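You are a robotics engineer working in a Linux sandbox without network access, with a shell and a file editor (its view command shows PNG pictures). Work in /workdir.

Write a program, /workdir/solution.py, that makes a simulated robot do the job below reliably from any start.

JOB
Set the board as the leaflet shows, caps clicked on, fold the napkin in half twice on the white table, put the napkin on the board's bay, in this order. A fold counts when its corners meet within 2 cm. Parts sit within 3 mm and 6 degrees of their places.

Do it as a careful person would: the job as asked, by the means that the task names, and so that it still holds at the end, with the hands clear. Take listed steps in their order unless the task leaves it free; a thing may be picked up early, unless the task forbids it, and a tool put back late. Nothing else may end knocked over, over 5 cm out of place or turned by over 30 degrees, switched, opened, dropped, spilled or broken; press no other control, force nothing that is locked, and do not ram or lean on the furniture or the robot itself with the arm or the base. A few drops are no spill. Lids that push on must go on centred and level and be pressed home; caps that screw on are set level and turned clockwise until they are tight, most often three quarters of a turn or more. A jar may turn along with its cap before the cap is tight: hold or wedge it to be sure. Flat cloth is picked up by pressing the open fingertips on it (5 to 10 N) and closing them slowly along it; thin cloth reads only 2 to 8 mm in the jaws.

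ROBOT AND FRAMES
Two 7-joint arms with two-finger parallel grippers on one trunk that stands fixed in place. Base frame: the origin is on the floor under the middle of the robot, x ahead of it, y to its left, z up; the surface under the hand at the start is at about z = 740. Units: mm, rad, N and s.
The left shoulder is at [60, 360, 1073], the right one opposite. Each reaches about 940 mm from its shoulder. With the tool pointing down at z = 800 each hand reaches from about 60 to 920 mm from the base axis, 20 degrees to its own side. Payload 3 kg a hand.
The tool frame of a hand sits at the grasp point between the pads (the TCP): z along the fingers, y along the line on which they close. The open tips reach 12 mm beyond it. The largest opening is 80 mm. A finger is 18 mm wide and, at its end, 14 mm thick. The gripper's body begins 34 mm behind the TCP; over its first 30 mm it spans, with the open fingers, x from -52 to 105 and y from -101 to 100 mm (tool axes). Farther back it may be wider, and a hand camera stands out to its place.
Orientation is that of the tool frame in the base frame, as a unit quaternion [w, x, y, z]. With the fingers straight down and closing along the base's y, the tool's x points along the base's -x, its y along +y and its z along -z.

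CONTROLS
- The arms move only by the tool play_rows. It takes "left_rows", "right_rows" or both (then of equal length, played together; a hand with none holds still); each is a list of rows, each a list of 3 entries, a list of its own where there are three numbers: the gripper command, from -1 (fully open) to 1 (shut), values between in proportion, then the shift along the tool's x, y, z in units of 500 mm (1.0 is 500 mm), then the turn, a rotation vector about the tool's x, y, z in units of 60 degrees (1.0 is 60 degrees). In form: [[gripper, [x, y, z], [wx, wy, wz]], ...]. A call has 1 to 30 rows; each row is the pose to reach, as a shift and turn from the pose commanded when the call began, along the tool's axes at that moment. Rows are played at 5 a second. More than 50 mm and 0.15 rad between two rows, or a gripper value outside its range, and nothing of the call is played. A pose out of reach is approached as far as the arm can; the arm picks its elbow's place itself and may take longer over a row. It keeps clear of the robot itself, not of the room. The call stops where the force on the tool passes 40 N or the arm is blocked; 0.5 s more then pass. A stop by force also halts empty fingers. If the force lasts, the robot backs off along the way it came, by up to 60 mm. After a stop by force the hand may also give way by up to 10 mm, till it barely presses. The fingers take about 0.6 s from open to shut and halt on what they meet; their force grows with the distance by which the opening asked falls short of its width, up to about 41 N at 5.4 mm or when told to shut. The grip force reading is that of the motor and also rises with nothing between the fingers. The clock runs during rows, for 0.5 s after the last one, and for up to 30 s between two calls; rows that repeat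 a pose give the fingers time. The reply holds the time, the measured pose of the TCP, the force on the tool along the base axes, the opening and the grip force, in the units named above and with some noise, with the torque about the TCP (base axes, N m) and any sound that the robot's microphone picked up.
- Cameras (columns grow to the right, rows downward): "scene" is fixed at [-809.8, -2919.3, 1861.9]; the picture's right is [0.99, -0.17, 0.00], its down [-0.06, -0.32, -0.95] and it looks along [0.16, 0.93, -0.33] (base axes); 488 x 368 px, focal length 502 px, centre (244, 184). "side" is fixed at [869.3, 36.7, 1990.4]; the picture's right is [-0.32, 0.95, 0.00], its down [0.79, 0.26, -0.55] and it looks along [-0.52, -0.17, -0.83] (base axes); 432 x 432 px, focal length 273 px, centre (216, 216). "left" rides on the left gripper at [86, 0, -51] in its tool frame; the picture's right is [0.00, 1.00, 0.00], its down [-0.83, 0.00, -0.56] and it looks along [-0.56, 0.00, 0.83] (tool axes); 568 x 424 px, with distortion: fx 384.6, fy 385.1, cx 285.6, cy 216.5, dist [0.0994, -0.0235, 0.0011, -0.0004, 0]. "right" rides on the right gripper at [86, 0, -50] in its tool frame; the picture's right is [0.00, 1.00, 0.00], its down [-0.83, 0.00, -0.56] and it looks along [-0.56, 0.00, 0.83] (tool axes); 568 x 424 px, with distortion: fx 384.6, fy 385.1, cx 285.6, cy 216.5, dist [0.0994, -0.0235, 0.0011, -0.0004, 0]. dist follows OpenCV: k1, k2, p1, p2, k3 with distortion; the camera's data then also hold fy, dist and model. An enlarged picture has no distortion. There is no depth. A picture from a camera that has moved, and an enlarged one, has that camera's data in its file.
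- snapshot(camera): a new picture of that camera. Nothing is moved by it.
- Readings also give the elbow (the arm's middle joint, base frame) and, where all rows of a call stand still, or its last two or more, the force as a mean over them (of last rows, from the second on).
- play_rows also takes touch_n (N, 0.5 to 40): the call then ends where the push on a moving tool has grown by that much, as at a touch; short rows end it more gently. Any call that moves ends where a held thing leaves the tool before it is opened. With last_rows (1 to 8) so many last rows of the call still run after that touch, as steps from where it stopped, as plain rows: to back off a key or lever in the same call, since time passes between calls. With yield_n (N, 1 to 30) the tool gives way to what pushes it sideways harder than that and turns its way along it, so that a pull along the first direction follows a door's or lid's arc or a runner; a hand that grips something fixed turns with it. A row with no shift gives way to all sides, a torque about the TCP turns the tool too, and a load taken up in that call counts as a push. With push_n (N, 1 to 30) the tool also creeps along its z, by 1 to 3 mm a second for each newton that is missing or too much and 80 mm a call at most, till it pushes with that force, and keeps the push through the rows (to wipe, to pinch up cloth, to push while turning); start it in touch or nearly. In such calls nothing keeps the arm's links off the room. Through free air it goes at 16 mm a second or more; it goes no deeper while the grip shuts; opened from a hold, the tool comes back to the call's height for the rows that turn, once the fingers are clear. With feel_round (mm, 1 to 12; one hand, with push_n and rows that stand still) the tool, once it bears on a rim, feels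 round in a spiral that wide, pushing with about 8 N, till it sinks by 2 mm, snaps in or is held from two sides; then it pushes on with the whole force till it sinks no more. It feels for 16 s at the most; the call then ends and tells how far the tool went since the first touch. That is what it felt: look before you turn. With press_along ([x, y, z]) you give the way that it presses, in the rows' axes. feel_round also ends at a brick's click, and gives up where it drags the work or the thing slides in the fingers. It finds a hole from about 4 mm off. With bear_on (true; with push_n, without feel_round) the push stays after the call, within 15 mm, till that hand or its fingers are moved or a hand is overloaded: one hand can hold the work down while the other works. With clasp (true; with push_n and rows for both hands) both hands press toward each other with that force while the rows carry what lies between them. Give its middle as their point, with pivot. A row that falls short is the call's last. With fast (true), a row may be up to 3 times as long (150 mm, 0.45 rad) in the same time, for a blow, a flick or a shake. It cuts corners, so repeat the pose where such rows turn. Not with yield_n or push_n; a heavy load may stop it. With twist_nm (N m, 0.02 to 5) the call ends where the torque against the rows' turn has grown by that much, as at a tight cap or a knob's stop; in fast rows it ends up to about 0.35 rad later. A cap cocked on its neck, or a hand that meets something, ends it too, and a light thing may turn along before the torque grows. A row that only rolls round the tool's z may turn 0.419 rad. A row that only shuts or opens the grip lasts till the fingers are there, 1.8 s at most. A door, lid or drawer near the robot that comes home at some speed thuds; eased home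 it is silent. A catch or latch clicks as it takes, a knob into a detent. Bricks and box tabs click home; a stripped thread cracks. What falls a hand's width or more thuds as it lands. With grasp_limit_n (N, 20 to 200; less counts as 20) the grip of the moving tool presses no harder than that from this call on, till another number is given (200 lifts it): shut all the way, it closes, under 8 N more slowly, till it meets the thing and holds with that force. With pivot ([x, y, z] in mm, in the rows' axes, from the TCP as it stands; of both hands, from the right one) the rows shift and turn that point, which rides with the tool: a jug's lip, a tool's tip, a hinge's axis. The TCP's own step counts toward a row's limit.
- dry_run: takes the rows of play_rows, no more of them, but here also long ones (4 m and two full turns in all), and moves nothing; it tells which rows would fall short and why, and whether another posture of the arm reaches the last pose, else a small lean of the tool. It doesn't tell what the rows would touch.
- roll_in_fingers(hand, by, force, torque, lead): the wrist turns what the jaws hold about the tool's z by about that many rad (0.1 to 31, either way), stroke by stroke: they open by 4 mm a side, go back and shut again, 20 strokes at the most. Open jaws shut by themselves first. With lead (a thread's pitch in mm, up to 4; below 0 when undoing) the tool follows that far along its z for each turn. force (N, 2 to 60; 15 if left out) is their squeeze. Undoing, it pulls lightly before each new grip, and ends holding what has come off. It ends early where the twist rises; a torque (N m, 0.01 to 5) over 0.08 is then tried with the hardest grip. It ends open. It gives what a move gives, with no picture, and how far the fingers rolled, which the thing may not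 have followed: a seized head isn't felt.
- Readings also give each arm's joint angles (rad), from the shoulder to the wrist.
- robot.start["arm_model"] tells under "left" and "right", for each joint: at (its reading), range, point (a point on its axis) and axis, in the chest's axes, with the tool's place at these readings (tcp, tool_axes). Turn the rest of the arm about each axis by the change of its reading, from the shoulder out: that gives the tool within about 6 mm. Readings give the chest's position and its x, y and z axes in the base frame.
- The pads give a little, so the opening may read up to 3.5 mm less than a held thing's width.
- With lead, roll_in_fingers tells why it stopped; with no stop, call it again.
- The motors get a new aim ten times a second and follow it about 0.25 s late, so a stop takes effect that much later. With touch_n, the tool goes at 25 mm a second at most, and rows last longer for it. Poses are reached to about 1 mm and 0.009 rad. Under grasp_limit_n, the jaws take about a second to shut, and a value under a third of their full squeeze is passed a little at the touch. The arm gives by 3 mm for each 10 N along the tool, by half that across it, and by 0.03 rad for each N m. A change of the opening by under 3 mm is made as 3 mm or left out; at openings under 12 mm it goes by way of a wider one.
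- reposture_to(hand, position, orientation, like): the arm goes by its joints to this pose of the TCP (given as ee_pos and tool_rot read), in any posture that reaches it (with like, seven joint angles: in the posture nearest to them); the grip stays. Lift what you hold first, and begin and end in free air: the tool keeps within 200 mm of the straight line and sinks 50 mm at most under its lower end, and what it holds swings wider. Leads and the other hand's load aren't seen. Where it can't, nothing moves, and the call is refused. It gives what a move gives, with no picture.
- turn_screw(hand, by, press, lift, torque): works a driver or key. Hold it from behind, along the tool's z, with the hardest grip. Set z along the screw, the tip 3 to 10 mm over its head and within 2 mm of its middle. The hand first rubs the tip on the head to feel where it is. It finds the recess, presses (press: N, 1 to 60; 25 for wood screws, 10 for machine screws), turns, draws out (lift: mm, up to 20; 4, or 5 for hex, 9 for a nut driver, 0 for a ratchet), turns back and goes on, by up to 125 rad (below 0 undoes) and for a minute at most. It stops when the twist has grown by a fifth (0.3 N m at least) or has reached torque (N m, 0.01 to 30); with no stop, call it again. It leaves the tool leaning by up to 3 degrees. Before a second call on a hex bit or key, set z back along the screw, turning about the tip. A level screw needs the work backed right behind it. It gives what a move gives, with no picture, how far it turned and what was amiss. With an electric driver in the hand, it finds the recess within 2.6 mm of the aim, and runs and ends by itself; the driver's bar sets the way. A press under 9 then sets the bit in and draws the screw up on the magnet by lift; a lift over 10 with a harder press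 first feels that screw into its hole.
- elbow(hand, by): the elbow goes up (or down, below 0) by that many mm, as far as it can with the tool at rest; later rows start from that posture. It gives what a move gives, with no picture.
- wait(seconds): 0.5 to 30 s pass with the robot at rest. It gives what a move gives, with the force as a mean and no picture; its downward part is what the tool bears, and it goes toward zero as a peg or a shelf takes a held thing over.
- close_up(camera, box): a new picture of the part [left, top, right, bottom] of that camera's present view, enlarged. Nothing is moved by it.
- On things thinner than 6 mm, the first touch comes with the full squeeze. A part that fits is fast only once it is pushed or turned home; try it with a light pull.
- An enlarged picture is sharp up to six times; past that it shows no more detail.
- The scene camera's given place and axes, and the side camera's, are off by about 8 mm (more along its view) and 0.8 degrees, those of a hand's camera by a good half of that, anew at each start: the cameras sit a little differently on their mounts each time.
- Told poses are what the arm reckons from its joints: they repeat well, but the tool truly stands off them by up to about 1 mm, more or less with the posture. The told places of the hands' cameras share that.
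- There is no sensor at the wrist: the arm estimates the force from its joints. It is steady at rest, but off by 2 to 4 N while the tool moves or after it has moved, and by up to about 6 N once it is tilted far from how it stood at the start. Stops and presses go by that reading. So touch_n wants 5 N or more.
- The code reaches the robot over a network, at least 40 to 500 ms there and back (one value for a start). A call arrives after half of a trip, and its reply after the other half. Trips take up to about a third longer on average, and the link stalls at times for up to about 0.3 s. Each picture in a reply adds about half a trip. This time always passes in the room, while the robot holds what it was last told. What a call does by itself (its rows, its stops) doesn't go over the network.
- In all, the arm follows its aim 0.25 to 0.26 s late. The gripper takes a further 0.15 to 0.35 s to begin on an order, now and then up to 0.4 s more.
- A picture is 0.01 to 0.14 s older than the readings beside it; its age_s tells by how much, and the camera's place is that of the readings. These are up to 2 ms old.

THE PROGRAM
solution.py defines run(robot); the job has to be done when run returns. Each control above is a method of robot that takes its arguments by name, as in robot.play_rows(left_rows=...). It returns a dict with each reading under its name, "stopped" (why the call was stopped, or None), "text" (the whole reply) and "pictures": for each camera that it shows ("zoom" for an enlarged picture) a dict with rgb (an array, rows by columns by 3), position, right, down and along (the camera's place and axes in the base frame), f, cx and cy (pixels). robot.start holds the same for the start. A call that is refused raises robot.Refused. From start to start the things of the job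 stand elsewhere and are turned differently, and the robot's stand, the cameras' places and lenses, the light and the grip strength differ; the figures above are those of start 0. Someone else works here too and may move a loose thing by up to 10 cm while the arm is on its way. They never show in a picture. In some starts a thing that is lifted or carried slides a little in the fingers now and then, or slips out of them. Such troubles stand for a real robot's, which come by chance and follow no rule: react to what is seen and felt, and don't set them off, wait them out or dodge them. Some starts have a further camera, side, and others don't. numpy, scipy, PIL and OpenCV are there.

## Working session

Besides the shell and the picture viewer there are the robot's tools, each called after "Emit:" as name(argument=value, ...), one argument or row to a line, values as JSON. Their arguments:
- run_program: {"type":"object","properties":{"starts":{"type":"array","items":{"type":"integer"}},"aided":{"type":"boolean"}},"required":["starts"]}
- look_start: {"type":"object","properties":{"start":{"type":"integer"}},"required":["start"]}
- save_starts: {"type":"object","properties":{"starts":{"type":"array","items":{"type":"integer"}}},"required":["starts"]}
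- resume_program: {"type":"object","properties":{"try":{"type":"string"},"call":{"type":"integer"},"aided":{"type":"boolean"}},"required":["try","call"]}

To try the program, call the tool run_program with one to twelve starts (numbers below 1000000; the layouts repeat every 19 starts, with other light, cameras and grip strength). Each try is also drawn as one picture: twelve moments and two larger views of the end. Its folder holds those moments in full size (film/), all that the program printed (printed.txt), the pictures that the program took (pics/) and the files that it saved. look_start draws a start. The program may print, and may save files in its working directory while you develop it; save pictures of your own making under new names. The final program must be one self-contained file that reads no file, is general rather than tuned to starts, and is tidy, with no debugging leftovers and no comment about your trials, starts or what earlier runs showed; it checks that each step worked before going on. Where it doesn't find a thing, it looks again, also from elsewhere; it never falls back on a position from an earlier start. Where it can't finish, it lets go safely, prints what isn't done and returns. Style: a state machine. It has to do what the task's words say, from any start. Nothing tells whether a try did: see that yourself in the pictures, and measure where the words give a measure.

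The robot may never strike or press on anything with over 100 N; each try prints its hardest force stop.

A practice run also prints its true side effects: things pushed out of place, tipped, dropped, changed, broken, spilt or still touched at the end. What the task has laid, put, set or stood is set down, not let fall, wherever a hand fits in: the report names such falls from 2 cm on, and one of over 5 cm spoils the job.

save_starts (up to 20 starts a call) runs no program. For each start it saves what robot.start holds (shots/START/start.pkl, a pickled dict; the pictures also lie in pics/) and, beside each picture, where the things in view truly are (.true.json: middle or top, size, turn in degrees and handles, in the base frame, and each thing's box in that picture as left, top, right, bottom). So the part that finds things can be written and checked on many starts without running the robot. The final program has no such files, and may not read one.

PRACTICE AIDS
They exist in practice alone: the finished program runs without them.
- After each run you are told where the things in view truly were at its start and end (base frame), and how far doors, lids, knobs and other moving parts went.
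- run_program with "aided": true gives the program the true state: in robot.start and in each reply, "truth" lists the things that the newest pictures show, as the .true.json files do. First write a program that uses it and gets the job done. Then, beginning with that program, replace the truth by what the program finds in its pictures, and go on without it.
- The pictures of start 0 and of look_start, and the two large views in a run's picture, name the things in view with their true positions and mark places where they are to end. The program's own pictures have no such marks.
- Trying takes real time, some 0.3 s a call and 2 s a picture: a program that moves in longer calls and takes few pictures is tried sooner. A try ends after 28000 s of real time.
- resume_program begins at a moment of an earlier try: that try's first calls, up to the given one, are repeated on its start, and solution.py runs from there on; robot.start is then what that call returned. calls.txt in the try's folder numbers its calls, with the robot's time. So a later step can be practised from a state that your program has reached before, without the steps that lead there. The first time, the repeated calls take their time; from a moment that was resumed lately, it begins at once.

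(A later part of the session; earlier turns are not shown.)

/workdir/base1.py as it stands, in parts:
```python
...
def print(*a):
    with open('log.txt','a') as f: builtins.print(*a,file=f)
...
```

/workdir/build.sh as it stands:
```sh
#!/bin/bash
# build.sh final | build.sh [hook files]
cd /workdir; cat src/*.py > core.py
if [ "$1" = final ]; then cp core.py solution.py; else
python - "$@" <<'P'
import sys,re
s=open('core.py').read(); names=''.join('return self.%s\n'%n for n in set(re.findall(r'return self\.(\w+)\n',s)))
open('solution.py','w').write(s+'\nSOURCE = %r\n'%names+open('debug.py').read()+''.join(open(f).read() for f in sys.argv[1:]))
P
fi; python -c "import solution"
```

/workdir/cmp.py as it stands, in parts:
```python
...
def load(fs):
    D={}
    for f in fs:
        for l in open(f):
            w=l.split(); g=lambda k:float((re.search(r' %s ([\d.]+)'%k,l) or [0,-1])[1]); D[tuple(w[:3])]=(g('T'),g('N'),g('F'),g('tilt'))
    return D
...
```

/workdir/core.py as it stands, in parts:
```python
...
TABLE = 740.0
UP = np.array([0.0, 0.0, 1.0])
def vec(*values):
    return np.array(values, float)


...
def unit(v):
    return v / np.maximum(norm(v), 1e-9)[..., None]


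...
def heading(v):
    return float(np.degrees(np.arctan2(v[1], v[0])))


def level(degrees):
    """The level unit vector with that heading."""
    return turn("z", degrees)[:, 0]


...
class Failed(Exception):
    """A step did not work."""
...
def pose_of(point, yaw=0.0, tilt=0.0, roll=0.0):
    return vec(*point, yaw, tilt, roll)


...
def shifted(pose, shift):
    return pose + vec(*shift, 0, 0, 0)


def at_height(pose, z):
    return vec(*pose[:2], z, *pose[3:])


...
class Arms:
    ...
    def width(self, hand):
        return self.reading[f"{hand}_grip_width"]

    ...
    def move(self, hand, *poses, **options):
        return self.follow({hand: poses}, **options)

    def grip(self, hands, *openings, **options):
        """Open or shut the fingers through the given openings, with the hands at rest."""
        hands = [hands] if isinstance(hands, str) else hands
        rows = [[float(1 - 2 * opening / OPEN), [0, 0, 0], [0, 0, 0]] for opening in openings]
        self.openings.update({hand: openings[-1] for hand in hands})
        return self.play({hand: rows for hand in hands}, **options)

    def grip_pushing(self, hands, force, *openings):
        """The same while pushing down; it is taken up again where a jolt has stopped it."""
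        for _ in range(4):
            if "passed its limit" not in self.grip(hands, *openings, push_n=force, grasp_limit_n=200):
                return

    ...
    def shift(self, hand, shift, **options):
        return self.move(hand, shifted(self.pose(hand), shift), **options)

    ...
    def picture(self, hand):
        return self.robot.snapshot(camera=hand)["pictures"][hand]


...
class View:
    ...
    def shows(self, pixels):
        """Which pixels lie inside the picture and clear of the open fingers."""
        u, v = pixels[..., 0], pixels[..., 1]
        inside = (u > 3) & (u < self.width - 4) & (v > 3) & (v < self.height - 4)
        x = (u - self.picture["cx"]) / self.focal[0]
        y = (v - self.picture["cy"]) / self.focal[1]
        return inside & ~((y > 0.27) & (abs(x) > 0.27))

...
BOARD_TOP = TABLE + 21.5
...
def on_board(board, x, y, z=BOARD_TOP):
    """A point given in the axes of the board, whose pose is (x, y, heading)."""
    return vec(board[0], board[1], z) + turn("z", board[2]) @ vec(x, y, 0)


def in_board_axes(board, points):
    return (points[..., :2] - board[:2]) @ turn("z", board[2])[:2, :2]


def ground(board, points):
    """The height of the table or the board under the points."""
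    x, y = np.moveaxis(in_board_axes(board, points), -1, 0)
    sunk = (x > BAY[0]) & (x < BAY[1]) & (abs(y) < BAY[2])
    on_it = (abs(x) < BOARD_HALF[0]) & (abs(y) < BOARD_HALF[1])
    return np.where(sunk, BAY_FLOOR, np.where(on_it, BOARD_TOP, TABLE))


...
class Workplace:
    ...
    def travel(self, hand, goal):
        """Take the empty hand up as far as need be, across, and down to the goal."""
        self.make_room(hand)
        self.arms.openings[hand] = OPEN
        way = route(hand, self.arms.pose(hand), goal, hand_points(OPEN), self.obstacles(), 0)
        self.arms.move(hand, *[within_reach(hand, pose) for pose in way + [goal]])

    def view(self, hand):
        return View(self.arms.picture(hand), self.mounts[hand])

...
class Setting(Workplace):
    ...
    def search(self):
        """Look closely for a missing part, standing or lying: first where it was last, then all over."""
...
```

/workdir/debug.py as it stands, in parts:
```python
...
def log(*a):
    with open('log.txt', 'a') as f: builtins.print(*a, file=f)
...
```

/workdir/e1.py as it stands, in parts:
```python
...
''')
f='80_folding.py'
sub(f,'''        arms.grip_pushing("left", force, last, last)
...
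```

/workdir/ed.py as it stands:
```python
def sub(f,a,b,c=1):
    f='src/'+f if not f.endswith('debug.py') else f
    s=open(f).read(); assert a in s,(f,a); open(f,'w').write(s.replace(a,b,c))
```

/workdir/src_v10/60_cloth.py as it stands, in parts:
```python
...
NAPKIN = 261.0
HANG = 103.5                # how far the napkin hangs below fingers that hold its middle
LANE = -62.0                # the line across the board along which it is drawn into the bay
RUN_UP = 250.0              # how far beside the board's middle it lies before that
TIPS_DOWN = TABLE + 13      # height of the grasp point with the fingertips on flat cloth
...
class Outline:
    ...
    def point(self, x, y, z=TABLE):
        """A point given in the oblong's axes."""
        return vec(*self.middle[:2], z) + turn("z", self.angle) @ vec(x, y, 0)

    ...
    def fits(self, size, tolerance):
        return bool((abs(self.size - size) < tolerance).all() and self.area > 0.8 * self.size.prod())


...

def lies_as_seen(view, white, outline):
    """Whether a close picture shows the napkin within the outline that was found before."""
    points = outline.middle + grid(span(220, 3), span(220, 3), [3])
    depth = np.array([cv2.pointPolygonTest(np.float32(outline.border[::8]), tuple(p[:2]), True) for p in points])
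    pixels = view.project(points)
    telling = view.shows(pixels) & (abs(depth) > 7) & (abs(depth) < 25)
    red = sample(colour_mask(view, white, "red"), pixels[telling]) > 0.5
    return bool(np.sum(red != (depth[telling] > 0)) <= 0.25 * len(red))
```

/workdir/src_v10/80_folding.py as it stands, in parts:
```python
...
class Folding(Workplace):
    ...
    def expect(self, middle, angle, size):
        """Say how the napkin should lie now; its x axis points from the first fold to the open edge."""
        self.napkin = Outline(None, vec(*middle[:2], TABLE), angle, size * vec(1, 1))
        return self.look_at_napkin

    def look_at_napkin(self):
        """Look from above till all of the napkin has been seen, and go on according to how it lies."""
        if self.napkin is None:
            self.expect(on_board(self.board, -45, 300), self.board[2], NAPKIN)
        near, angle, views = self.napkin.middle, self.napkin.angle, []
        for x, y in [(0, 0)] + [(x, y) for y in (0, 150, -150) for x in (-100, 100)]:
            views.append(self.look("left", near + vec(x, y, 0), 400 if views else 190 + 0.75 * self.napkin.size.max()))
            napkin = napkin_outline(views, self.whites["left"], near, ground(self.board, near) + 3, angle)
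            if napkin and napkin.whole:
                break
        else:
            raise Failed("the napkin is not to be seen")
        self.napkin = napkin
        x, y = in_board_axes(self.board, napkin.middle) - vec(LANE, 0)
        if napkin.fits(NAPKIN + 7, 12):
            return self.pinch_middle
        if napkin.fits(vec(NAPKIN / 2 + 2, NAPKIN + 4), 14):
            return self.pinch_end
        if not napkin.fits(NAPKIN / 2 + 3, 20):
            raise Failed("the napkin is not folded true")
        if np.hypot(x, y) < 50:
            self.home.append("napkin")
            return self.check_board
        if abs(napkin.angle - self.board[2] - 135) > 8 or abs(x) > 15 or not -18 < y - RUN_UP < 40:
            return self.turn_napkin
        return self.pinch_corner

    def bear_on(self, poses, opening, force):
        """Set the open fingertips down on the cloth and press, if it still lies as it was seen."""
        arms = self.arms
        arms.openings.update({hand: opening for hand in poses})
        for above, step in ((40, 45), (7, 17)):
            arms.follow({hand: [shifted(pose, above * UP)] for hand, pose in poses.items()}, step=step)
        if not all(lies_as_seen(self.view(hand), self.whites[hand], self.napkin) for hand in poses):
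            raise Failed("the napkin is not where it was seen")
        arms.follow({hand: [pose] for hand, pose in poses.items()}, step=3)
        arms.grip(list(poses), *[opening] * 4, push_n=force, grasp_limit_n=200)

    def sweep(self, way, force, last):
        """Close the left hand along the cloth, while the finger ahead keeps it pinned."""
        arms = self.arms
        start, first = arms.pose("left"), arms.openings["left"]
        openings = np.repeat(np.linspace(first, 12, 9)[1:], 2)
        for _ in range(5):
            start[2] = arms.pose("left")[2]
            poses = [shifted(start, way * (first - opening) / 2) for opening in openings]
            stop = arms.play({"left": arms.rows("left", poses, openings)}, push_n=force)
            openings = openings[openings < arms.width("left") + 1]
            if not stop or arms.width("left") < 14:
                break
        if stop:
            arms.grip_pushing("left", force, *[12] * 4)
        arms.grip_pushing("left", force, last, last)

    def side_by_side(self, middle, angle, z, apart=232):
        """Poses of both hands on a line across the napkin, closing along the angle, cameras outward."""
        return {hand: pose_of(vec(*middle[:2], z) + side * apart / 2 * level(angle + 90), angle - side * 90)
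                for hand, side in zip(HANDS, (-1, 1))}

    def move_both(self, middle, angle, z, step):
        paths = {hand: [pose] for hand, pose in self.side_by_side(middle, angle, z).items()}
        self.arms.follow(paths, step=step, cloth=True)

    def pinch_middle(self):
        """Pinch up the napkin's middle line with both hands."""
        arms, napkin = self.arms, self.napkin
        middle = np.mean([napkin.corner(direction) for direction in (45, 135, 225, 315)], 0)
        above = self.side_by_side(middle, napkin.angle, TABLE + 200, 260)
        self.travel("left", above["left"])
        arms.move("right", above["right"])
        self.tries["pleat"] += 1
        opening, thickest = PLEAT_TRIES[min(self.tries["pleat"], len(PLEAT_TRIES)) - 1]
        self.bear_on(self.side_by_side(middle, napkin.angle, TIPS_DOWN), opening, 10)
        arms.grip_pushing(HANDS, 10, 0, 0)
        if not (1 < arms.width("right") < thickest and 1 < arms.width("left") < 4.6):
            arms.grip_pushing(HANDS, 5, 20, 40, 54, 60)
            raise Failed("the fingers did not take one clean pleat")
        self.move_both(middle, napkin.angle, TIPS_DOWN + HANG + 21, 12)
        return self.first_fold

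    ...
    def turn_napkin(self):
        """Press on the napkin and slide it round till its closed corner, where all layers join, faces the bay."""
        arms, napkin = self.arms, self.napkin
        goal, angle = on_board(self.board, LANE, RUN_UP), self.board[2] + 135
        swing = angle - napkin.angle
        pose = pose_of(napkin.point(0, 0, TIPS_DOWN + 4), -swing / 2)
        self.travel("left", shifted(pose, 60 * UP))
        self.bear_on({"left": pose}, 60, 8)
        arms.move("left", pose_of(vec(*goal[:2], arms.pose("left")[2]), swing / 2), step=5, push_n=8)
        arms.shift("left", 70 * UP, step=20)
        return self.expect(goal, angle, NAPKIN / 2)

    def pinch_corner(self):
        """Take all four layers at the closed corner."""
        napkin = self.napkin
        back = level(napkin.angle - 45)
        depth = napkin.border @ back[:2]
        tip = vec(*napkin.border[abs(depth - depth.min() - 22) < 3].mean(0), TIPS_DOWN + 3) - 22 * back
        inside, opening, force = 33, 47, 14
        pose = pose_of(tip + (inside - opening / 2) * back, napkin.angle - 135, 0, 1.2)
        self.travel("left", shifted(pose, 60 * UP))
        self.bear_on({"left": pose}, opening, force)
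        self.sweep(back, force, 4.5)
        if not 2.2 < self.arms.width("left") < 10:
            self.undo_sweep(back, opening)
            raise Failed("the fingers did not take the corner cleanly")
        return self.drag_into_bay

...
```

```bash
cd /workdir; python pz.py 051_start1030 2 0.9 -4 0; ls v | head; cat sn.py | head -40
```

```text
a.png
b.png
c.png
cA.pkl
cA.txt
cB.pkl
cB.txt
d.png
glass.pkl
o0.txt
# helpers for looking at snapshots of the real program
import pickle, glob, numpy as np, cv2, sys
from core import *
np.set_printoptions(suppress=True, precision=1, linewidth=220)
def snap(run, n):
    d = glob.glob(f'runs/{run}*')[0] if '_start' not in run else f'runs/{run}'
    return pickle.load(open(f'{d}/snap{n:03d}.pkl', 'rb'))
def pic(o): return o['pictures'].get(o['cam']) or o['pictures']['zoom']
def view_of(o, mount=None): return View(pic(o), o['job']['mounts'][o['cam']] if mount is None else mount)
def dots(img, view, pts, col=(0,255,0), s=1):
    for p in view.project(pts):
        if abs(p).max() < 1e4: cv2.circle(img, (int((p[0]+.5)*s*16-8), int((p[1]+.5)*s*16-8)), 12, col, -1, cv2.LINE_AA, 4)
    return img
def canvas(view, s=1): return cv2.resize(np.uint8(view.rgb), None, fx=s, fy=s, interpolation=cv2.INTER_CUBIC)
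def sheet(imgs, cols, out='v/a.png', s=1):
    h = max(i.shape[0] for i in imgs); w = max(i.shape[1] for i in imgs)
    rows = -(-len(imgs)//cols); S = np.zeros((rows*h, cols*w, 3), np.uint8)
    for k, i in enumerate(imgs): S[k//cols*h:k//cols*h+i.shape[0], k%cols*w:k%cols*w+i.shape[1]] = i
    if s != 1: S = cv2.resize(S, None, fx=s, fy=s, interpolation=cv2.INTER_AREA)
    cv2.imwrite(out, S[..., ::-1])
def label(img, t): cv2.putText(img, str(t), (4, 18), 0, 0.6, (255, 255, 0), 2); cv2.putText(img, str(t), (4, 18), 0, 0.6, (0, 0, 0), 1); return img
if __name__ == '__main__':
    run, cols, s = sys.argv[1], int(sys.argv[2]), float(sys.argv[3])
    sheet([label(pic(snap(run, int(n)))['rgb'].copy(), n) for n in sys.argv[4:]], cols, s=s)
```

View /workdir/v/a.png

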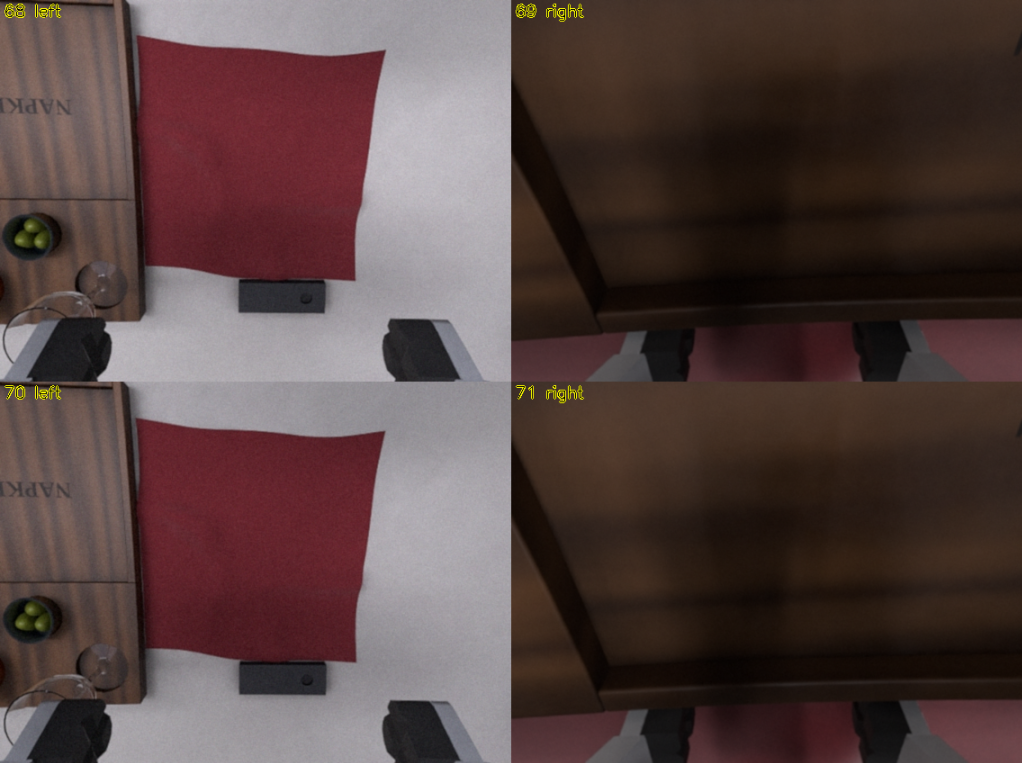

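```bash
cd /workdir; cat > t49.py <<'E'
import json,glob,numpy as np
from core import *
np.set_printoptions(suppress=True,precision=0,linewidth=200)
for n in range(19):
    T={}
    for f in glob.glob(f'shots/{n}/**/*.true.json',recursive=True):
        j=json.load(open(f))
        for t in (j if isinstance(j,list) else j.get('things',j.get('truth'))): T[t['name']]=t
    B=[t for k,t in T.items() if 'board' in k and 'bay' not in k]
    if not B or 'napkin' not in T: print(n,list(T)); continue
    B=np.array(B[0]['centre'])[:2]; k=T['napkin']; C=np.array(k['own_corners'])[:,:2]-B
    H=[t for k,t in T.items() if 'holder' in k]
    print(n,B,C.mean(0),C.min(0),C.max(0),[ (np.array(h['centre'])[:2]-B) for h in H])
E
python t49.py; grep -n "def check_board" -A45 src/75_setting.py
```

```text
0 [ 515. -160.] [-40. 268.] [-174.  134.] [ 93. 401.] [array([145., 264.])]
1 [ 565. -110.] [-40. 268.] [-174.  134.] [ 93. 401.] [array([145., 264.])]
2 [ 565. -210.] [-61. 322.] [-201.  180.] [ 80. 463.] []
3 [665. -60.] [-40. 268.] [-174.  134.] [ 93. 401.] [array([145., 264.])]
4 [ 615. -110.] [-40. 268.] [-174.  134.] [ 93. 401.] [array([145., 264.])]
5 [ 565. -160.] [-53. 275.] [-203.  128.] [ 97. 422.] [array([152., 284.])]
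6 [ 565. -210.] [-48. 308.] [-188.  168.] [ 93. 449.] [array([145., 264.])]
7 [ 465. -210.] [-62. 278.] [-206.  134.] [ 81. 422.] [array([138., 298.])]
8 [ 615. -160.] [-40. 268.] [-174.  134.] [ 93. 401.] [array([145., 264.])]
9 [ 615. -110.] [-40. 268.] [-174.  134.] [ 93. 401.] [array([145., 264.])]
10 [ 615. -160.] [-38. 340.] [-177.  201.] [101. 480.] [array([145., 264.])]
11 [ 515. -160.] [-40. 268.] [-174.  134.] [ 93. 401.] [array([145., 264.]), array([ -77., -485.])]
12 [565. -10.] [-41. 268.] [-174.  134.] [ 92. 401.] [array([145., 264.])]
13 [ 565. -210.] [-40. 268.] [-174.  134.] [ 93. 401.] [array([145., 264.])]
14 [ 565. -110.] [-40. 268.] [-174.  134.] [ 93. 401.] [array([145., 264.])]
15 [ 615. -160.] [-40. 268.] [-174.  134.] [ 93. 401.] [array([145., 264.])]
16 [ 465. -160.] [-40. 268.] [-174.  134.] [ 93. 401.] [array([145., 264.]), array([ -77., -485.])]
17 [ 515. -210.] [-58. 278.] [-202.  137.] [ 86. 419.] [array([145., 264.])]
18 [615. -60.] [-47. 326.] [-189.  187.] [ 95. 465.] [array([ -77., -485.])]
534:    def check_board(self):
535-        """See from above that all parts still stand in their places."""
536-        middle = on_board(self.board, 95, 0)
537-        views = [self.look("right", middle, 340, arm_heading("right", middle) + angle) for angle in (-20, 20)]
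538-        hosts = [part.host for part in PARTS.values() if part.click_force]
539-        for part in PARTS.values():
540-            seat = self.places[part.name].foot
541-            fits = [fit_place(view, part, seat, reach=5.0) for view in views]
542-            if part.name not in hosts and not any(norm(foot - seat) < 3.5 and score > 0.2 for foot, score in fits):
543-                self.home.remove(part.name)
544-                self.lose(part, seat)
545-                raise Failed(f"the {part.name} has left its place")
546-        return self.finish if "napkin" in self.home else self.look_at_napkin
547-
548-    def put_back(self):
549-        """Get rid of a part that the fingers still hold: where it came from, or else straight down."""
550-        plan, arms = self.plan, self.arms
551-        if self.origin and plan.goal is not self.origin:
552-            self.plan = Plan(plan.hand, plan.pick, plan.pick, self.origin, False, 0)
553-            return self.carry
554-        self.origin = None
555-        arms.move(plan.hand, at_height(arms.pose(plan.hand), TABLE + 14), step=5, touch_n=6)
556-        self.lose(self.part, in_base_axes(self.held, arms.pose(plan.hand)).foot)
557-        self.let_go(plan.hand, 60)
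558-        return self.choose
559-
560-
```

```bash
cd /workdir; cat > e2.py <<'E'
from ed import sub
sub('60_cloth.py','''def lies_as_seen(view, white, outline):
    """Whether a close picture shows the napkin within the outline that was found before."""
''','''def lies_as_seen(view, white, outline, board):
    """Whether a close picture shows the napkin within the outline found before, where the board does not hide it."""
''')
sub('60_cloth.py','''    telling = view.shows(pixels) & (abs(depth) > 7) & (abs(depth) < 25)
''','''    sight = points + (view.eye - points) * (BOARD_TOP - TABLE) / (view.eye[2] - TABLE)
    telling = view.shows(pixels) & (ground(board, sight) == TABLE) & (abs(depth) > 7) & (abs(depth) < 25)
''')
sub('60_cloth.py','''HANG = 103.5 ''','''FREE_SPOT = vec(-48, 305)   # where it lies clear of the board, the table's edge and all else, in the board's axes
HANG = 103.5 ''')
sub('80_folding.py','''self.whites[hand], self.napkin) for hand''','''self.whites[hand], self.napkin, self.board) for hand''')
sub('80_folding.py','''            self.expect(on_board(self.board, -45, 300), self.board[2], NAPKIN)
''','''            self.expect(on_board(self.board, *FREE_SPOT), self.board[2], NAPKIN)
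''')
sub('80_folding.py','''        self.napkin = napkin
        x, y = in_board_axes(self.board, napkin.middle) - vec(LANE, 0)
        if napkin.fits(NAPKIN + 7, 12):
            return self.pinch_middle
''','''        self.napkin = napkin
        return self.judge_napkin

    def judge_napkin(self):
        napkin, spot = self.napkin, in_board_axes(self.board, self.napkin.middle)
        self.tries["napkin"] += 1
        if self.tries["napkin"] > 25:
            raise Failed("the napkin does not follow the fingers")
        if napkin.area > 0.62 * NAPKIN ** 2:
            flat, free = napkin.fits(NAPKIN + 7, 12), (abs(spot - FREE_SPOT) < (24, 48)).all()
            if not (flat and free) and self.tries["pull"] < 3:
                return self.pull_clear
            if napkin.fits(NAPKIN + 7, 25):
                return self.pinch_middle
        x, y = spot - vec(LANE, 0)
''')
sub('80_folding.py','''        """Look from above till all of the napkin has been seen, and go on according to how it lies."""''','''        """Look from above till all of the napkin has been seen."""''')
sub('80_folding.py','''    def judge_napkin(self):
''','''    def judge_napkin(self):
        """Go on according to how the napkin lies."""
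''')
sub('80_folding.py','''        arms.grip_pushing("left", force, last, last)

''','''        arms.grip_pushing("left", force, last, last)
        if arms.width("left") > last + 3.8:
            arms.grip_pushing("left", force, last, last)

    def slide(self, start, end):
        """Press on the napkin with the left hand and take it along over the table."""
        arms = self.arms
        self.travel("left", shifted(start, 60 * UP))
        self.bear_on({"left": start}, 60, 8)
        arms.move("left", at_height(end, arms.pose("left")[2]), step=5, push_n=8)
        arms.shift("left", 70 * UP, step=20)

    def pull_clear(self):
        """Draw the open napkin by its leading side away from whatever it lies against."""
        napkin, goal = self.napkin, on_board(self.board, *FREE_SPOT, TABLE)
        self.tries["pull"] += 1
        ahead = 85 * unit(goal - napkin.middle) + (TIPS_DOWN - TABLE) * UP
        self.slide(pose_of(napkin.middle + ahead), pose_of(goal + ahead))
        return self.expect(goal, napkin.angle, NAPKIN)

''')
sub('80_folding.py','''        arms, napkin = self.arms, self.napkin
        goal, angle = on_board(self.board, LANE, RUN_UP), self.board[2] + 135
        swing = angle - napkin.angle
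        pose = pose_of(napkin.point(0, 0, TIPS_DOWN + 4), -swing / 2)
        self.travel("left", shifted(pose, 60 * UP))
        self.bear_on({"left": pose}, 60, 8)
        arms.move("left", pose_of(vec(*goal[:2], arms.pose("left")[2]), swing / 2), step=5, push_n=8)
        arms.shift("left", 70 * UP, step=20)
        return''','''        goal, angle = on_board(self.board, LANE, RUN_UP), self.board[2] + 135
        swing = angle - self.napkin.angle
        self.slide(pose_of(self.napkin.point(0, 0, TIPS_DOWN + 4), -swing / 2), pose_of(goal, swing / 2))
        return''')
sub('80_folding.py','''"""Press on the napkin and slide it round till its closed corner, where all layers join, faces the bay."""''','''"""Slide the napkin round till its closed corner, where all layers join, faces the bay."""''')
sub('80_folding.py','''        if not 2.2 < self.arms.width("left") < 10:
''','''        if self.arms.width("left") > 20:
''')
E
python e2.py; ./build.sh; sed -n 1,50p src/80_folding.py; sed -n '/STATE pinch_corner/,$p' runs/0*_start779/log.txt | cut -c1-220 | head -30
```

```text
# ---------------------------------------------------------------- folding the napkin

class Folding(Workplace):
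    """The states that fold the napkin and bring it to the bay. Each move ends with a look at the napkin."""

    def expect(self, middle, angle, size):
        """Say how the napkin should lie now; its x axis points from the first fold to the open edge."""
        self.napkin = Outline(None, vec(*middle[:2], TABLE), angle, size * vec(1, 1))
        return self.look_at_napkin

    def look_at_napkin(self):
        """Look from above till all of the napkin has been seen."""
        if self.napkin is None:
            self.expect(on_board(self.board, *FREE_SPOT), self.board[2], NAPKIN)
        near, angle, views = self.napkin.middle, self.napkin.angle, []
        for x, y in [(0, 0)] + [(x, y) for y in (0, 150, -150) for x in (-100, 100)]:
            views.append(self.look("left", near + vec(x, y, 0), 400 if views else 190 + 0.75 * self.napkin.size.max()))
            napkin = napkin_outline(views, self.whites["left"], near, ground(self.board, near) + 3, angle)
            if napkin and napkin.whole:
                break
        else:
            raise Failed("the napkin is not to be seen")
        self.napkin = napkin
        return self.judge_napkin

    def judge_napkin(self):
        """Go on according to how the napkin lies."""
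        napkin, spot = self.napkin, in_board_axes(self.board, self.napkin.middle)
        self.tries["napkin"] += 1
        if self.tries["napkin"] > 25:
            raise Failed("the napkin does not follow the fingers")
        if napkin.area > 0.62 * NAPKIN ** 2:
            flat, free = napkin.fits(NAPKIN + 7, 12), (abs(spot - FREE_SPOT) < (24, 48)).all()
            if not (flat and free) and self.tries["pull"] < 3:
                return self.pull_clear
            if napkin.fits(NAPKIN + 7, 25):
                return self.pinch_middle
        x, y = spot - vec(LANE, 0)
        if napkin.fits(vec(NAPKIN / 2 + 2, NAPKIN + 4), 14):
            return self.pinch_end
        if not napkin.fits(NAPKIN / 2 + 3, 20):
            raise Failed("the napkin is not folded true")
        if np.hypot(x, y) < 50:
            self.home.append("napkin")
            return self.check_board
        if abs(napkin.angle - self.board[2] - 135) > 8 or abs(x) > 15 or not -18 < y - RUN_UP < 40:
            return self.turn_napkin
        return self.pinch_corner

    def bear_on(self, poses, opening, force):
STATE pinch_corner  t=276 real=529
  t=278.6 [9]  l [442.0, 72.9, 816.7] F=[0.6, -0.9, -0.7] T=[0.08, -0.18, 0.11] w=80.0 gf=0.1
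  t=279.9 [1]  l [443.1, 73.3, 795.6] F=[0.2, -1.0, -1.7] T=[0.1, -0.21, 0.09] w=46.1 gf=0.0
  t=281.0 [2]  l [443.0, 73.7, 762.9] F=[-0.6, -1.6, 1.3] T=[0.18, -0.3, 0.23] w=46.1 gf=0.0
  SHOT 27 left pinch_corner [[443, 231, 749], [446, 232, 741], [443, 235, 742], [450, 232, 742]]
  t=282.6 [3]  l [441.9, 72.6, 756.8] F=[-1.5, -0.5, 3.2] T=[0.17, -0.34, 0.28] w=46.1 gf=0.2
  t=284.0 [4] {'push_n': 14, 'grasp_limit_n': 200} l [442.1, 72.3, 753.8] F=[-3.6, -0.2, 14.2] T=[0.39, -0.33, 0.17] w=46.4 gf=1.6
  t=287.9 [16] {'push_n': 14} l [443.1, 87.0, 753.9] F=[-0.2, -4.2, 13.6] T=[0.25, -0.38, 0.24] w=14.4 gf=10.6
  t=289.8 [2] {'push_n': 14, 'grasp_limit_n': 200} l [442.9, 87.5, 754.1] F=[-1.0, -1.3, 14.8] T=[0.13, -0.28, 0.03] w=13.4 gf=23.5
  t=292.5 [10] {'push_n': 5} l [442.1, 68.9, 753.7] F=[-0.1, 2.2, 5.6] T=[-0.13, -0.08, 0.02] w=54.1 gf=0.0
FAIL pinch_corner Failed('the fingers did not take the corner cleanly') (13.4,)
STATE recover  t=292 real=594
  t=294.1 [2]  l [442.0, 68.8, 754.1] F=[0.5, 0.1, -0.2] T=[-0.11, -0.09, 0.04] w=66.2 gf=0.0
  t=295.8 [5]  l [441.9, 69.4, 811.9] F=[1.1, -1.5, -1.6] T=[0.06, -0.12, 0.13] w=66.2 gf=0.1
STATE look_at_napkin  t=296 real=603
  t=298.5 [10]  l [474.5, 145.5, 954.3] F=[-0.6, -2.4, -1.6] T=[0.42, -0.03, -0.07] w=80.0 gf=0.0
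  t=299.5 [2]  l [474.5, 145.5, 954.3] F=[-0.6, -2.4, -1.5] T=[0.42, -0.03, -0.07] w=80.0 gf=0.1
  SHOT 28 left look_at_napkin [[428, 232, 751], [438, 229, 741], [434, 232, 742], [439, 231, 742]]
NOTE look_at_napkin None [441.12, 143.1] 138.22 [138.76, 133.43] 0.86
STATE pinch_corner  t=300 real=607
  t=302.5 [10]  l [441.8, 76.8, 815.4] F=[-0.4, 0.2, -1.6] T=[-0.09, -0.3, 0.08] w=80.0 gf=0.2
  t=303.9 [1]  l [441.5, 76.2, 796.1] F=[0.1, -0.5, -0.6] T=[-0.06, -0.16, 0.1] w=46.1 gf=0.1
  t=305.0 [2]  l [442.1, 76.2, 763.0] F=[0.2, -0.1, -1.4] T=[-0.07, -0.2, 0.23] w=46.1 gf=0.1
  SHOT 29 left pinch_corner [[428, 232, 751], [438, 229, 741], [434, 232, 742], [439, 231, 742]]
  t=306.6 [3]  l [442.4, 76.4, 756.4] F=[0.6, -1.4, -1.2] T=[0.0, -0.21, 0.13] w=46.1 gf=0.0
  t=308.0 [4] {'push_n': 14, 'grasp_limit_n': 200} l [442.5, 75.5, 753.4] F=[-1.8, 1.0, 13.7] T=[0.27, -0.15, 0.11] w=46.4 gf=0.9
  t=311.9 [16] {'push_n': 14} l [443.0, 90.0, 754.2] F=[0.7, -6.3, 11.9] T=[0.37, -0.12, 0.19] w=14.7 gf=10.4
  t=313.6 [2] {'push_n': 14, 'grasp_limit_n': 200} l [442.7, 90.5, 754.1] F=[1.4, -4.5, 12.3] T=[0.33, -0.21, 0.11] w=13.4 gf=24.2
  t=316.3 [10] {'push_n': 5} l [442.6, 72.5, 753.7] F=[-1.3, 1.1, 5.3] T=[0.26, -0.06, 0.14] w=53.8 gf=0.0
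FAIL pinch_corner Failed('the fingers did not take the corner cleanly') (13.4,)
```

```bash
cd /workdir; cat > t50.py <<'E'
import glob,re,numpy as np
np.set_printoptions(suppress=True,precision=0,linewidth=220)
rows=[]
for d in sorted(glob.glob('runs/04[4-8]_*')+glob.glob('runs/05[2-9]_*')):
    try: L=open(d+'/log.txt').read().split('\n')
    except: continue
    n=int(d.split('start')[1])
    idx=[i for i,l in enumerate(L) if l.startswith('STATE second_fold')]
    if not idx: continue
    i=idx[0]; i0=max(k for k in range(i) if L[k].startswith('STATE pinch_end'))
    cor=lambda l:np.array(eval(l[l.index('[['):l.index(']]')+2]))
    C1=cor([l for l in L[:i0] if 'SHOT' in l and '[[' in l][-1]); C2=cor([l for l in L[i:] if 'SHOT' in l and '[[' in l][0])
    nums=lambda l:[float(x) for x in re.findall(r'-?\d+\.?\d*',l)]
    k1=nums([l for l in L[:i0] if l.startswith('NOTE look_at')][-1]); k2=nums([l for l in L[i:] if l.startswith('NOTE look_at')][0])
    sw=[l for l in L[i0:i] if 'push_n' in l]; g=lambda l:re.search(r' l (\[.*?\]) F=(\[.*?\]) T=(\[.*?\]) w=(\S+) gf=(\S+)',l).groups()
    p0,p1=np.array(eval(g(sw[0])[0])),np.array(eval(g(sw[-1])[0]))
    print(n,'L%-2d'%(n%19),'C0',(C2[0]-C2[2])[:2],'C3',(C2[3]-C2[2])[:2],'C1',(C2[1]-C2[2])[:2],'| f1',(C1[0]-C1[3])[:2],(C1[1]-C1[2])[:2],'ang',k1[2],np.array(k1[3:5]),'pin',(p0[:2]-C1[3][:2]),(p1-p0)[:2],g(sw[-1])[3:],'T',g(sw[-2])[2],'moved',(C2[2]-C1[2])[:2],np.array(k2[3:5]))
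E
python t50.py
```

```text
855 L0  C0 [ 1 -3] C3 [-3 -9] C1 [-1 -1] | f1 [2 3] [-1 -1] ang 0.69 [135. 267.] pin [-60. -22.] [  2. -20.] ('6.0', '8.1') T [0.04, 0.09, -0.06] moved [0 3] [137. 132.]
864 L9  C0 [ 1 -4] C3 [ -4 -10] C1 [-3  0] | f1 [2 2] [-3  1] ang 0.44 [136. 267.] pin [-61. -22.] [  2. -20.] ('5.7', '6.0') T [-0.29, -0.02, -0.1] moved [0 3] [141. 134.]
866 L11 C0 [ 0 -5] C3 [ -5 -11] C1 [-3  0] | f1 [3 1] [-3  0] ang 0.0 [137. 266.] pin [-62. -25.] [  1. -20.] ('5.6', '6.1') T [0.12, 0.17, -0.09] moved [0 1] [138. 132.]
867 L12 C0 [-1 -3] C3 [-4 -9] C1 [-3  0] | f1 [2 2] [-3  0] ang -0.24 [135. 268.] pin [-62. -23.] [  1. -20.] ('6.8', '10.5') T [-0.02, 0.17, 0.1] moved [1 1] [137. 133.]
868 L13 C0 [-2 -7] C3 [ -3 -11] C1 [-2  1] | f1 [1 2] [-2  1] ang 0.0 [136. 267.] pin [-63. -24.] [  2. -21.] ('5.6', '6.6') T [0.09, -0.02, -0.06] moved [-1  2] [137. 133.]
871 L16 C0 [-2 -6] C3 [ -3 -10] C1 [-1  0] | f1 [1 4] [-1  0] ang 0.23 [135. 266.] pin [-64. -21.] [  2. -20.] ('4.6', '18.9') T [-0.13, 0.21, 0.12] moved [-1  3] [138. 133.]
874 L0  C0 [-10   0] C3 [-9 -3] C1 [-4  1] | f1 [3 1] [-3  1] ang -0.24 [136. 267.] pin [-62. -23.] [  0. -20.] ('5.3', '9.6') T [-0.07, 0.23, -0.11] moved [ 1 -1] [137. 135.]
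879 L5  C0 [-3 -6] C3 [ -3 -12] C1 [-5 -1] | f1 [2 0] [-6  0] ang 0.46 [135. 267.] pin [-62. -24.] [  0. -20.] ('5.5', '5.6') T [-0.21, 0.12, -0.13] moved [0 4] [138. 135.]
880 L6  C0 [ 0 -3] C3 [ -4 -10] C1 [-2  0] | f1 [2 3] [-2  0] ang -0.0 [136. 267.] pin [-61. -21.] [  2. -21.] ('5.5', '9.3') T [0.11, -0.31, -0.06] moved [0 3] [139. 132.]
891 L17 C0 [2 2] C3 [-1 -4] C1 [-3  0] | f1 [3 2] [-3 -1] ang -0.0 [135. 266.] pin [-62. -23.] [  2. -21.] ('5.6', '7.1') T [-0.13, 0.2, 0.16] moved [-1 -1] [138. 133.]
893 L0  C0 [-2 -6] C3 [ -4 -11] C1 [-3  1] | f1 [2 2] [-3  0] ang -0.23 [137. 267.] pin [-63. -22.] [  2. -20.] ('5.4', '9.0') T [0.14, 0.15, -0.09] moved [0 3] [140. 134.]
898 L5  C0 [ 3 -3] C3 [-2 -9] C1 [-3  0] | f1 [2 3] [-2  1] ang -0.22 [136. 266.] pin [-64. -20.] [  2. -20.] ('5.0', '7.4') T [-0.01, -0.03, 0.05] moved [0 2] [137. 138.]
899 L6  C0 [-4 -5] C3 [-3 -9] C1 [-3  0] | f1 [2 2] [-3 -1] ang -0.49 [135. 266.] pin [-61. -23.] [  2. -20.] ('5.6', '4.9') T [0.03, 0.03, -0.03] moved [-1  0] [136. 136.]
912 L0  C0 [-2 -5] C3 [ -5 -11] C1 [-3  0] | f1 [2 0] [-3 -1] ang 0.2 [137. 267.] pin [-61. -25.] [  1. -20.] ('5.7', '7.1') T [-0.22, -0.17, -0.13] moved [1 2] [138. 134.]
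914 L2  C0 [-2 -7] C3 [ -6 -13] C1 [-5  0] | f1 [3 1] [-4 -1] ang -0.2 [136. 266.] pin [-60. -22.] [  1. -20.] ('5.6', '6.4') T [-0.15, 0.22, -0.11] moved [0 3] [140. 134.]
915 L3  C0 [6 4] C3 [ 3 -2] C1 [-3  1] | f1 [1 1] [-3  0] ang -2.2 [134. 265.] pin [-60. -25.] [  1. -20.] ('4.9', '1.5') T [-0.17, 0.0, 0.08] moved [-1 -3] [141. 133.]
917 L5  C0 [3 1] C3 [ 1 -5] C1 [-4  0] | f1 [1 2] [-4 -3] ang -0.2 [136. 268.] pin [-64. -22.] [  1. -21.] ('5.5', '5.9') T [-0.27, 0.0, -0.04] moved [-1 -3] [140. 133.]
919 L7  C0 [-1 -4] C3 [-4 -9] C1 [-2  2] | f1 [3 2] [-3  1] ang -0.9 [137. 266.] pin [-62. -22.] [  1. -20.] ('5.4', '9.5') T [-0.08, 0.06, 0.1] moved [0 1] [138. 134.]
924 L12 C0 [-9 -8] C3 [ -4 -10] C1 [-2  0] | f1 [2 2] [-2 -1] ang -0.5 [135. 268.] pin [-61. -21.] [  2. -20.] ('6.1', '9.2') T [0.01, 0.08, 0.13] moved [-1  0] [140. 134.]
926 L14 C0 [ 3 -1] C3 [-1 -8] C1 [-2  1] | f1 [2 2] [-3  1] ang -0.2 [136. 268.] pin [-63. -20.] [  1. -20.] ('5.8', '6.3') T [0.02, 0.16, -0.1] moved [-1  3] [140. 134.]
930 L18 C0 [-10   1] C3 [-5 -2] C1 [-5  1] | f1 [2 0] [-5  0] ang 0.2 [136. 266.] pin [-61. -25.] [  2. -20.] ('5.4', '7.2') T [-0.04, 0.37, -0.06] moved [ 0 -2] [137. 135.]
```

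```bash
cd /workdir
cat > h_fold.py <<'E'
HOOK0 = HOOK
def HOOK(job):
    HOOK0(job); self = job; P = job.P
    def probe(tag):
        log('PROBE', tag); job.arms.picture('left')
    job.probe = probe
    def second_fold():
        log('STATE second_fold'); job.arms.robot.state = 'second_fold'
        arms, napkin = self.arms, self.napkin
        left, right = napkin.corner(45), napkin.corner(-45)
        along, start = unit(left - right), arms.pose("left")
        angle, radius = heading(along) - 90, (start[:3] - (left + right) / 2) @ along
        arc = [pose_of(vec(*start[:2], TIPS_DOWN + 1 + P.get('zend', 12) * t) + 0.9 * radius * np.sin(np.pi * t) * UP
                       - (radius + P.get('over', 3) / 2) * (1 - np.cos(np.pi * t)) * along + t * P.get('bias', 0) * level(angle), angle)
               for t in np.linspace(0, 1, 25)[1:]]
        self.expect(napkin.point(0, -NAPKIN / 4), angle, NAPKIN / 2)
        arms.move("left", *arc, cloth=True)
        probe('held')
        arms.grip("left", 20, 40, 40)
        arms.shift("left", 70 * UP, step=20)
        probe('free')
        corner = at_height(pose_of(right + 16 * along + 15 * np.cross(UP, along), angle - 90), TIPS_DOWN + 4)
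        arms.openings["left"] = 30
        arms.move("left", shifted(corner, 43 * UP))
        arms.move("left", corner, step=8)
        arms.grip("left", *[30] * 4, push_n=5)
        arms.shift("left", 60 * UP, step=8)
        return self.look_at_napkin
    job.second_fold = second_fold
    if 'move' in P:
        judge0 = job.judge_napkin
        def judge_napkin():
            if job.tries['moved']: return judge0()
            job.tries['moved'] = 1; k = job.napkin; d = on_board(job.board, *P['move'], TABLE) - k.middle
            a = 70 * unit(d) + 13 * UP
            job.slide(pose_of(k.middle + a), pose_of(k.middle + d + a))
            job.napkin = None
            return job.look_at_napkin
        job.judge_napkin = judge_napkin
E
python - <<'E'
B=1045
print(B%19)
E
cat > h_var.py <<'E'
BASE = dict()
VAR = {}
for i, b in enumerate((1045, 1064, 1083)):
    for L in (0, 5, 6, 17): VAR[b + L] = dict(over=7, bias=2)
VAR[1045]['move'] = (-25, 225); VAR[1050]['move'] = (-130, 290); VAR[1051]['move'] = (-50, 400); VAR[1062]['move'] = (-110, 232)
VAR[1064]['move'] = (-12, 300)
E
./build.sh h_mix.py h_var.py h_fold.py
```

```text
0
```

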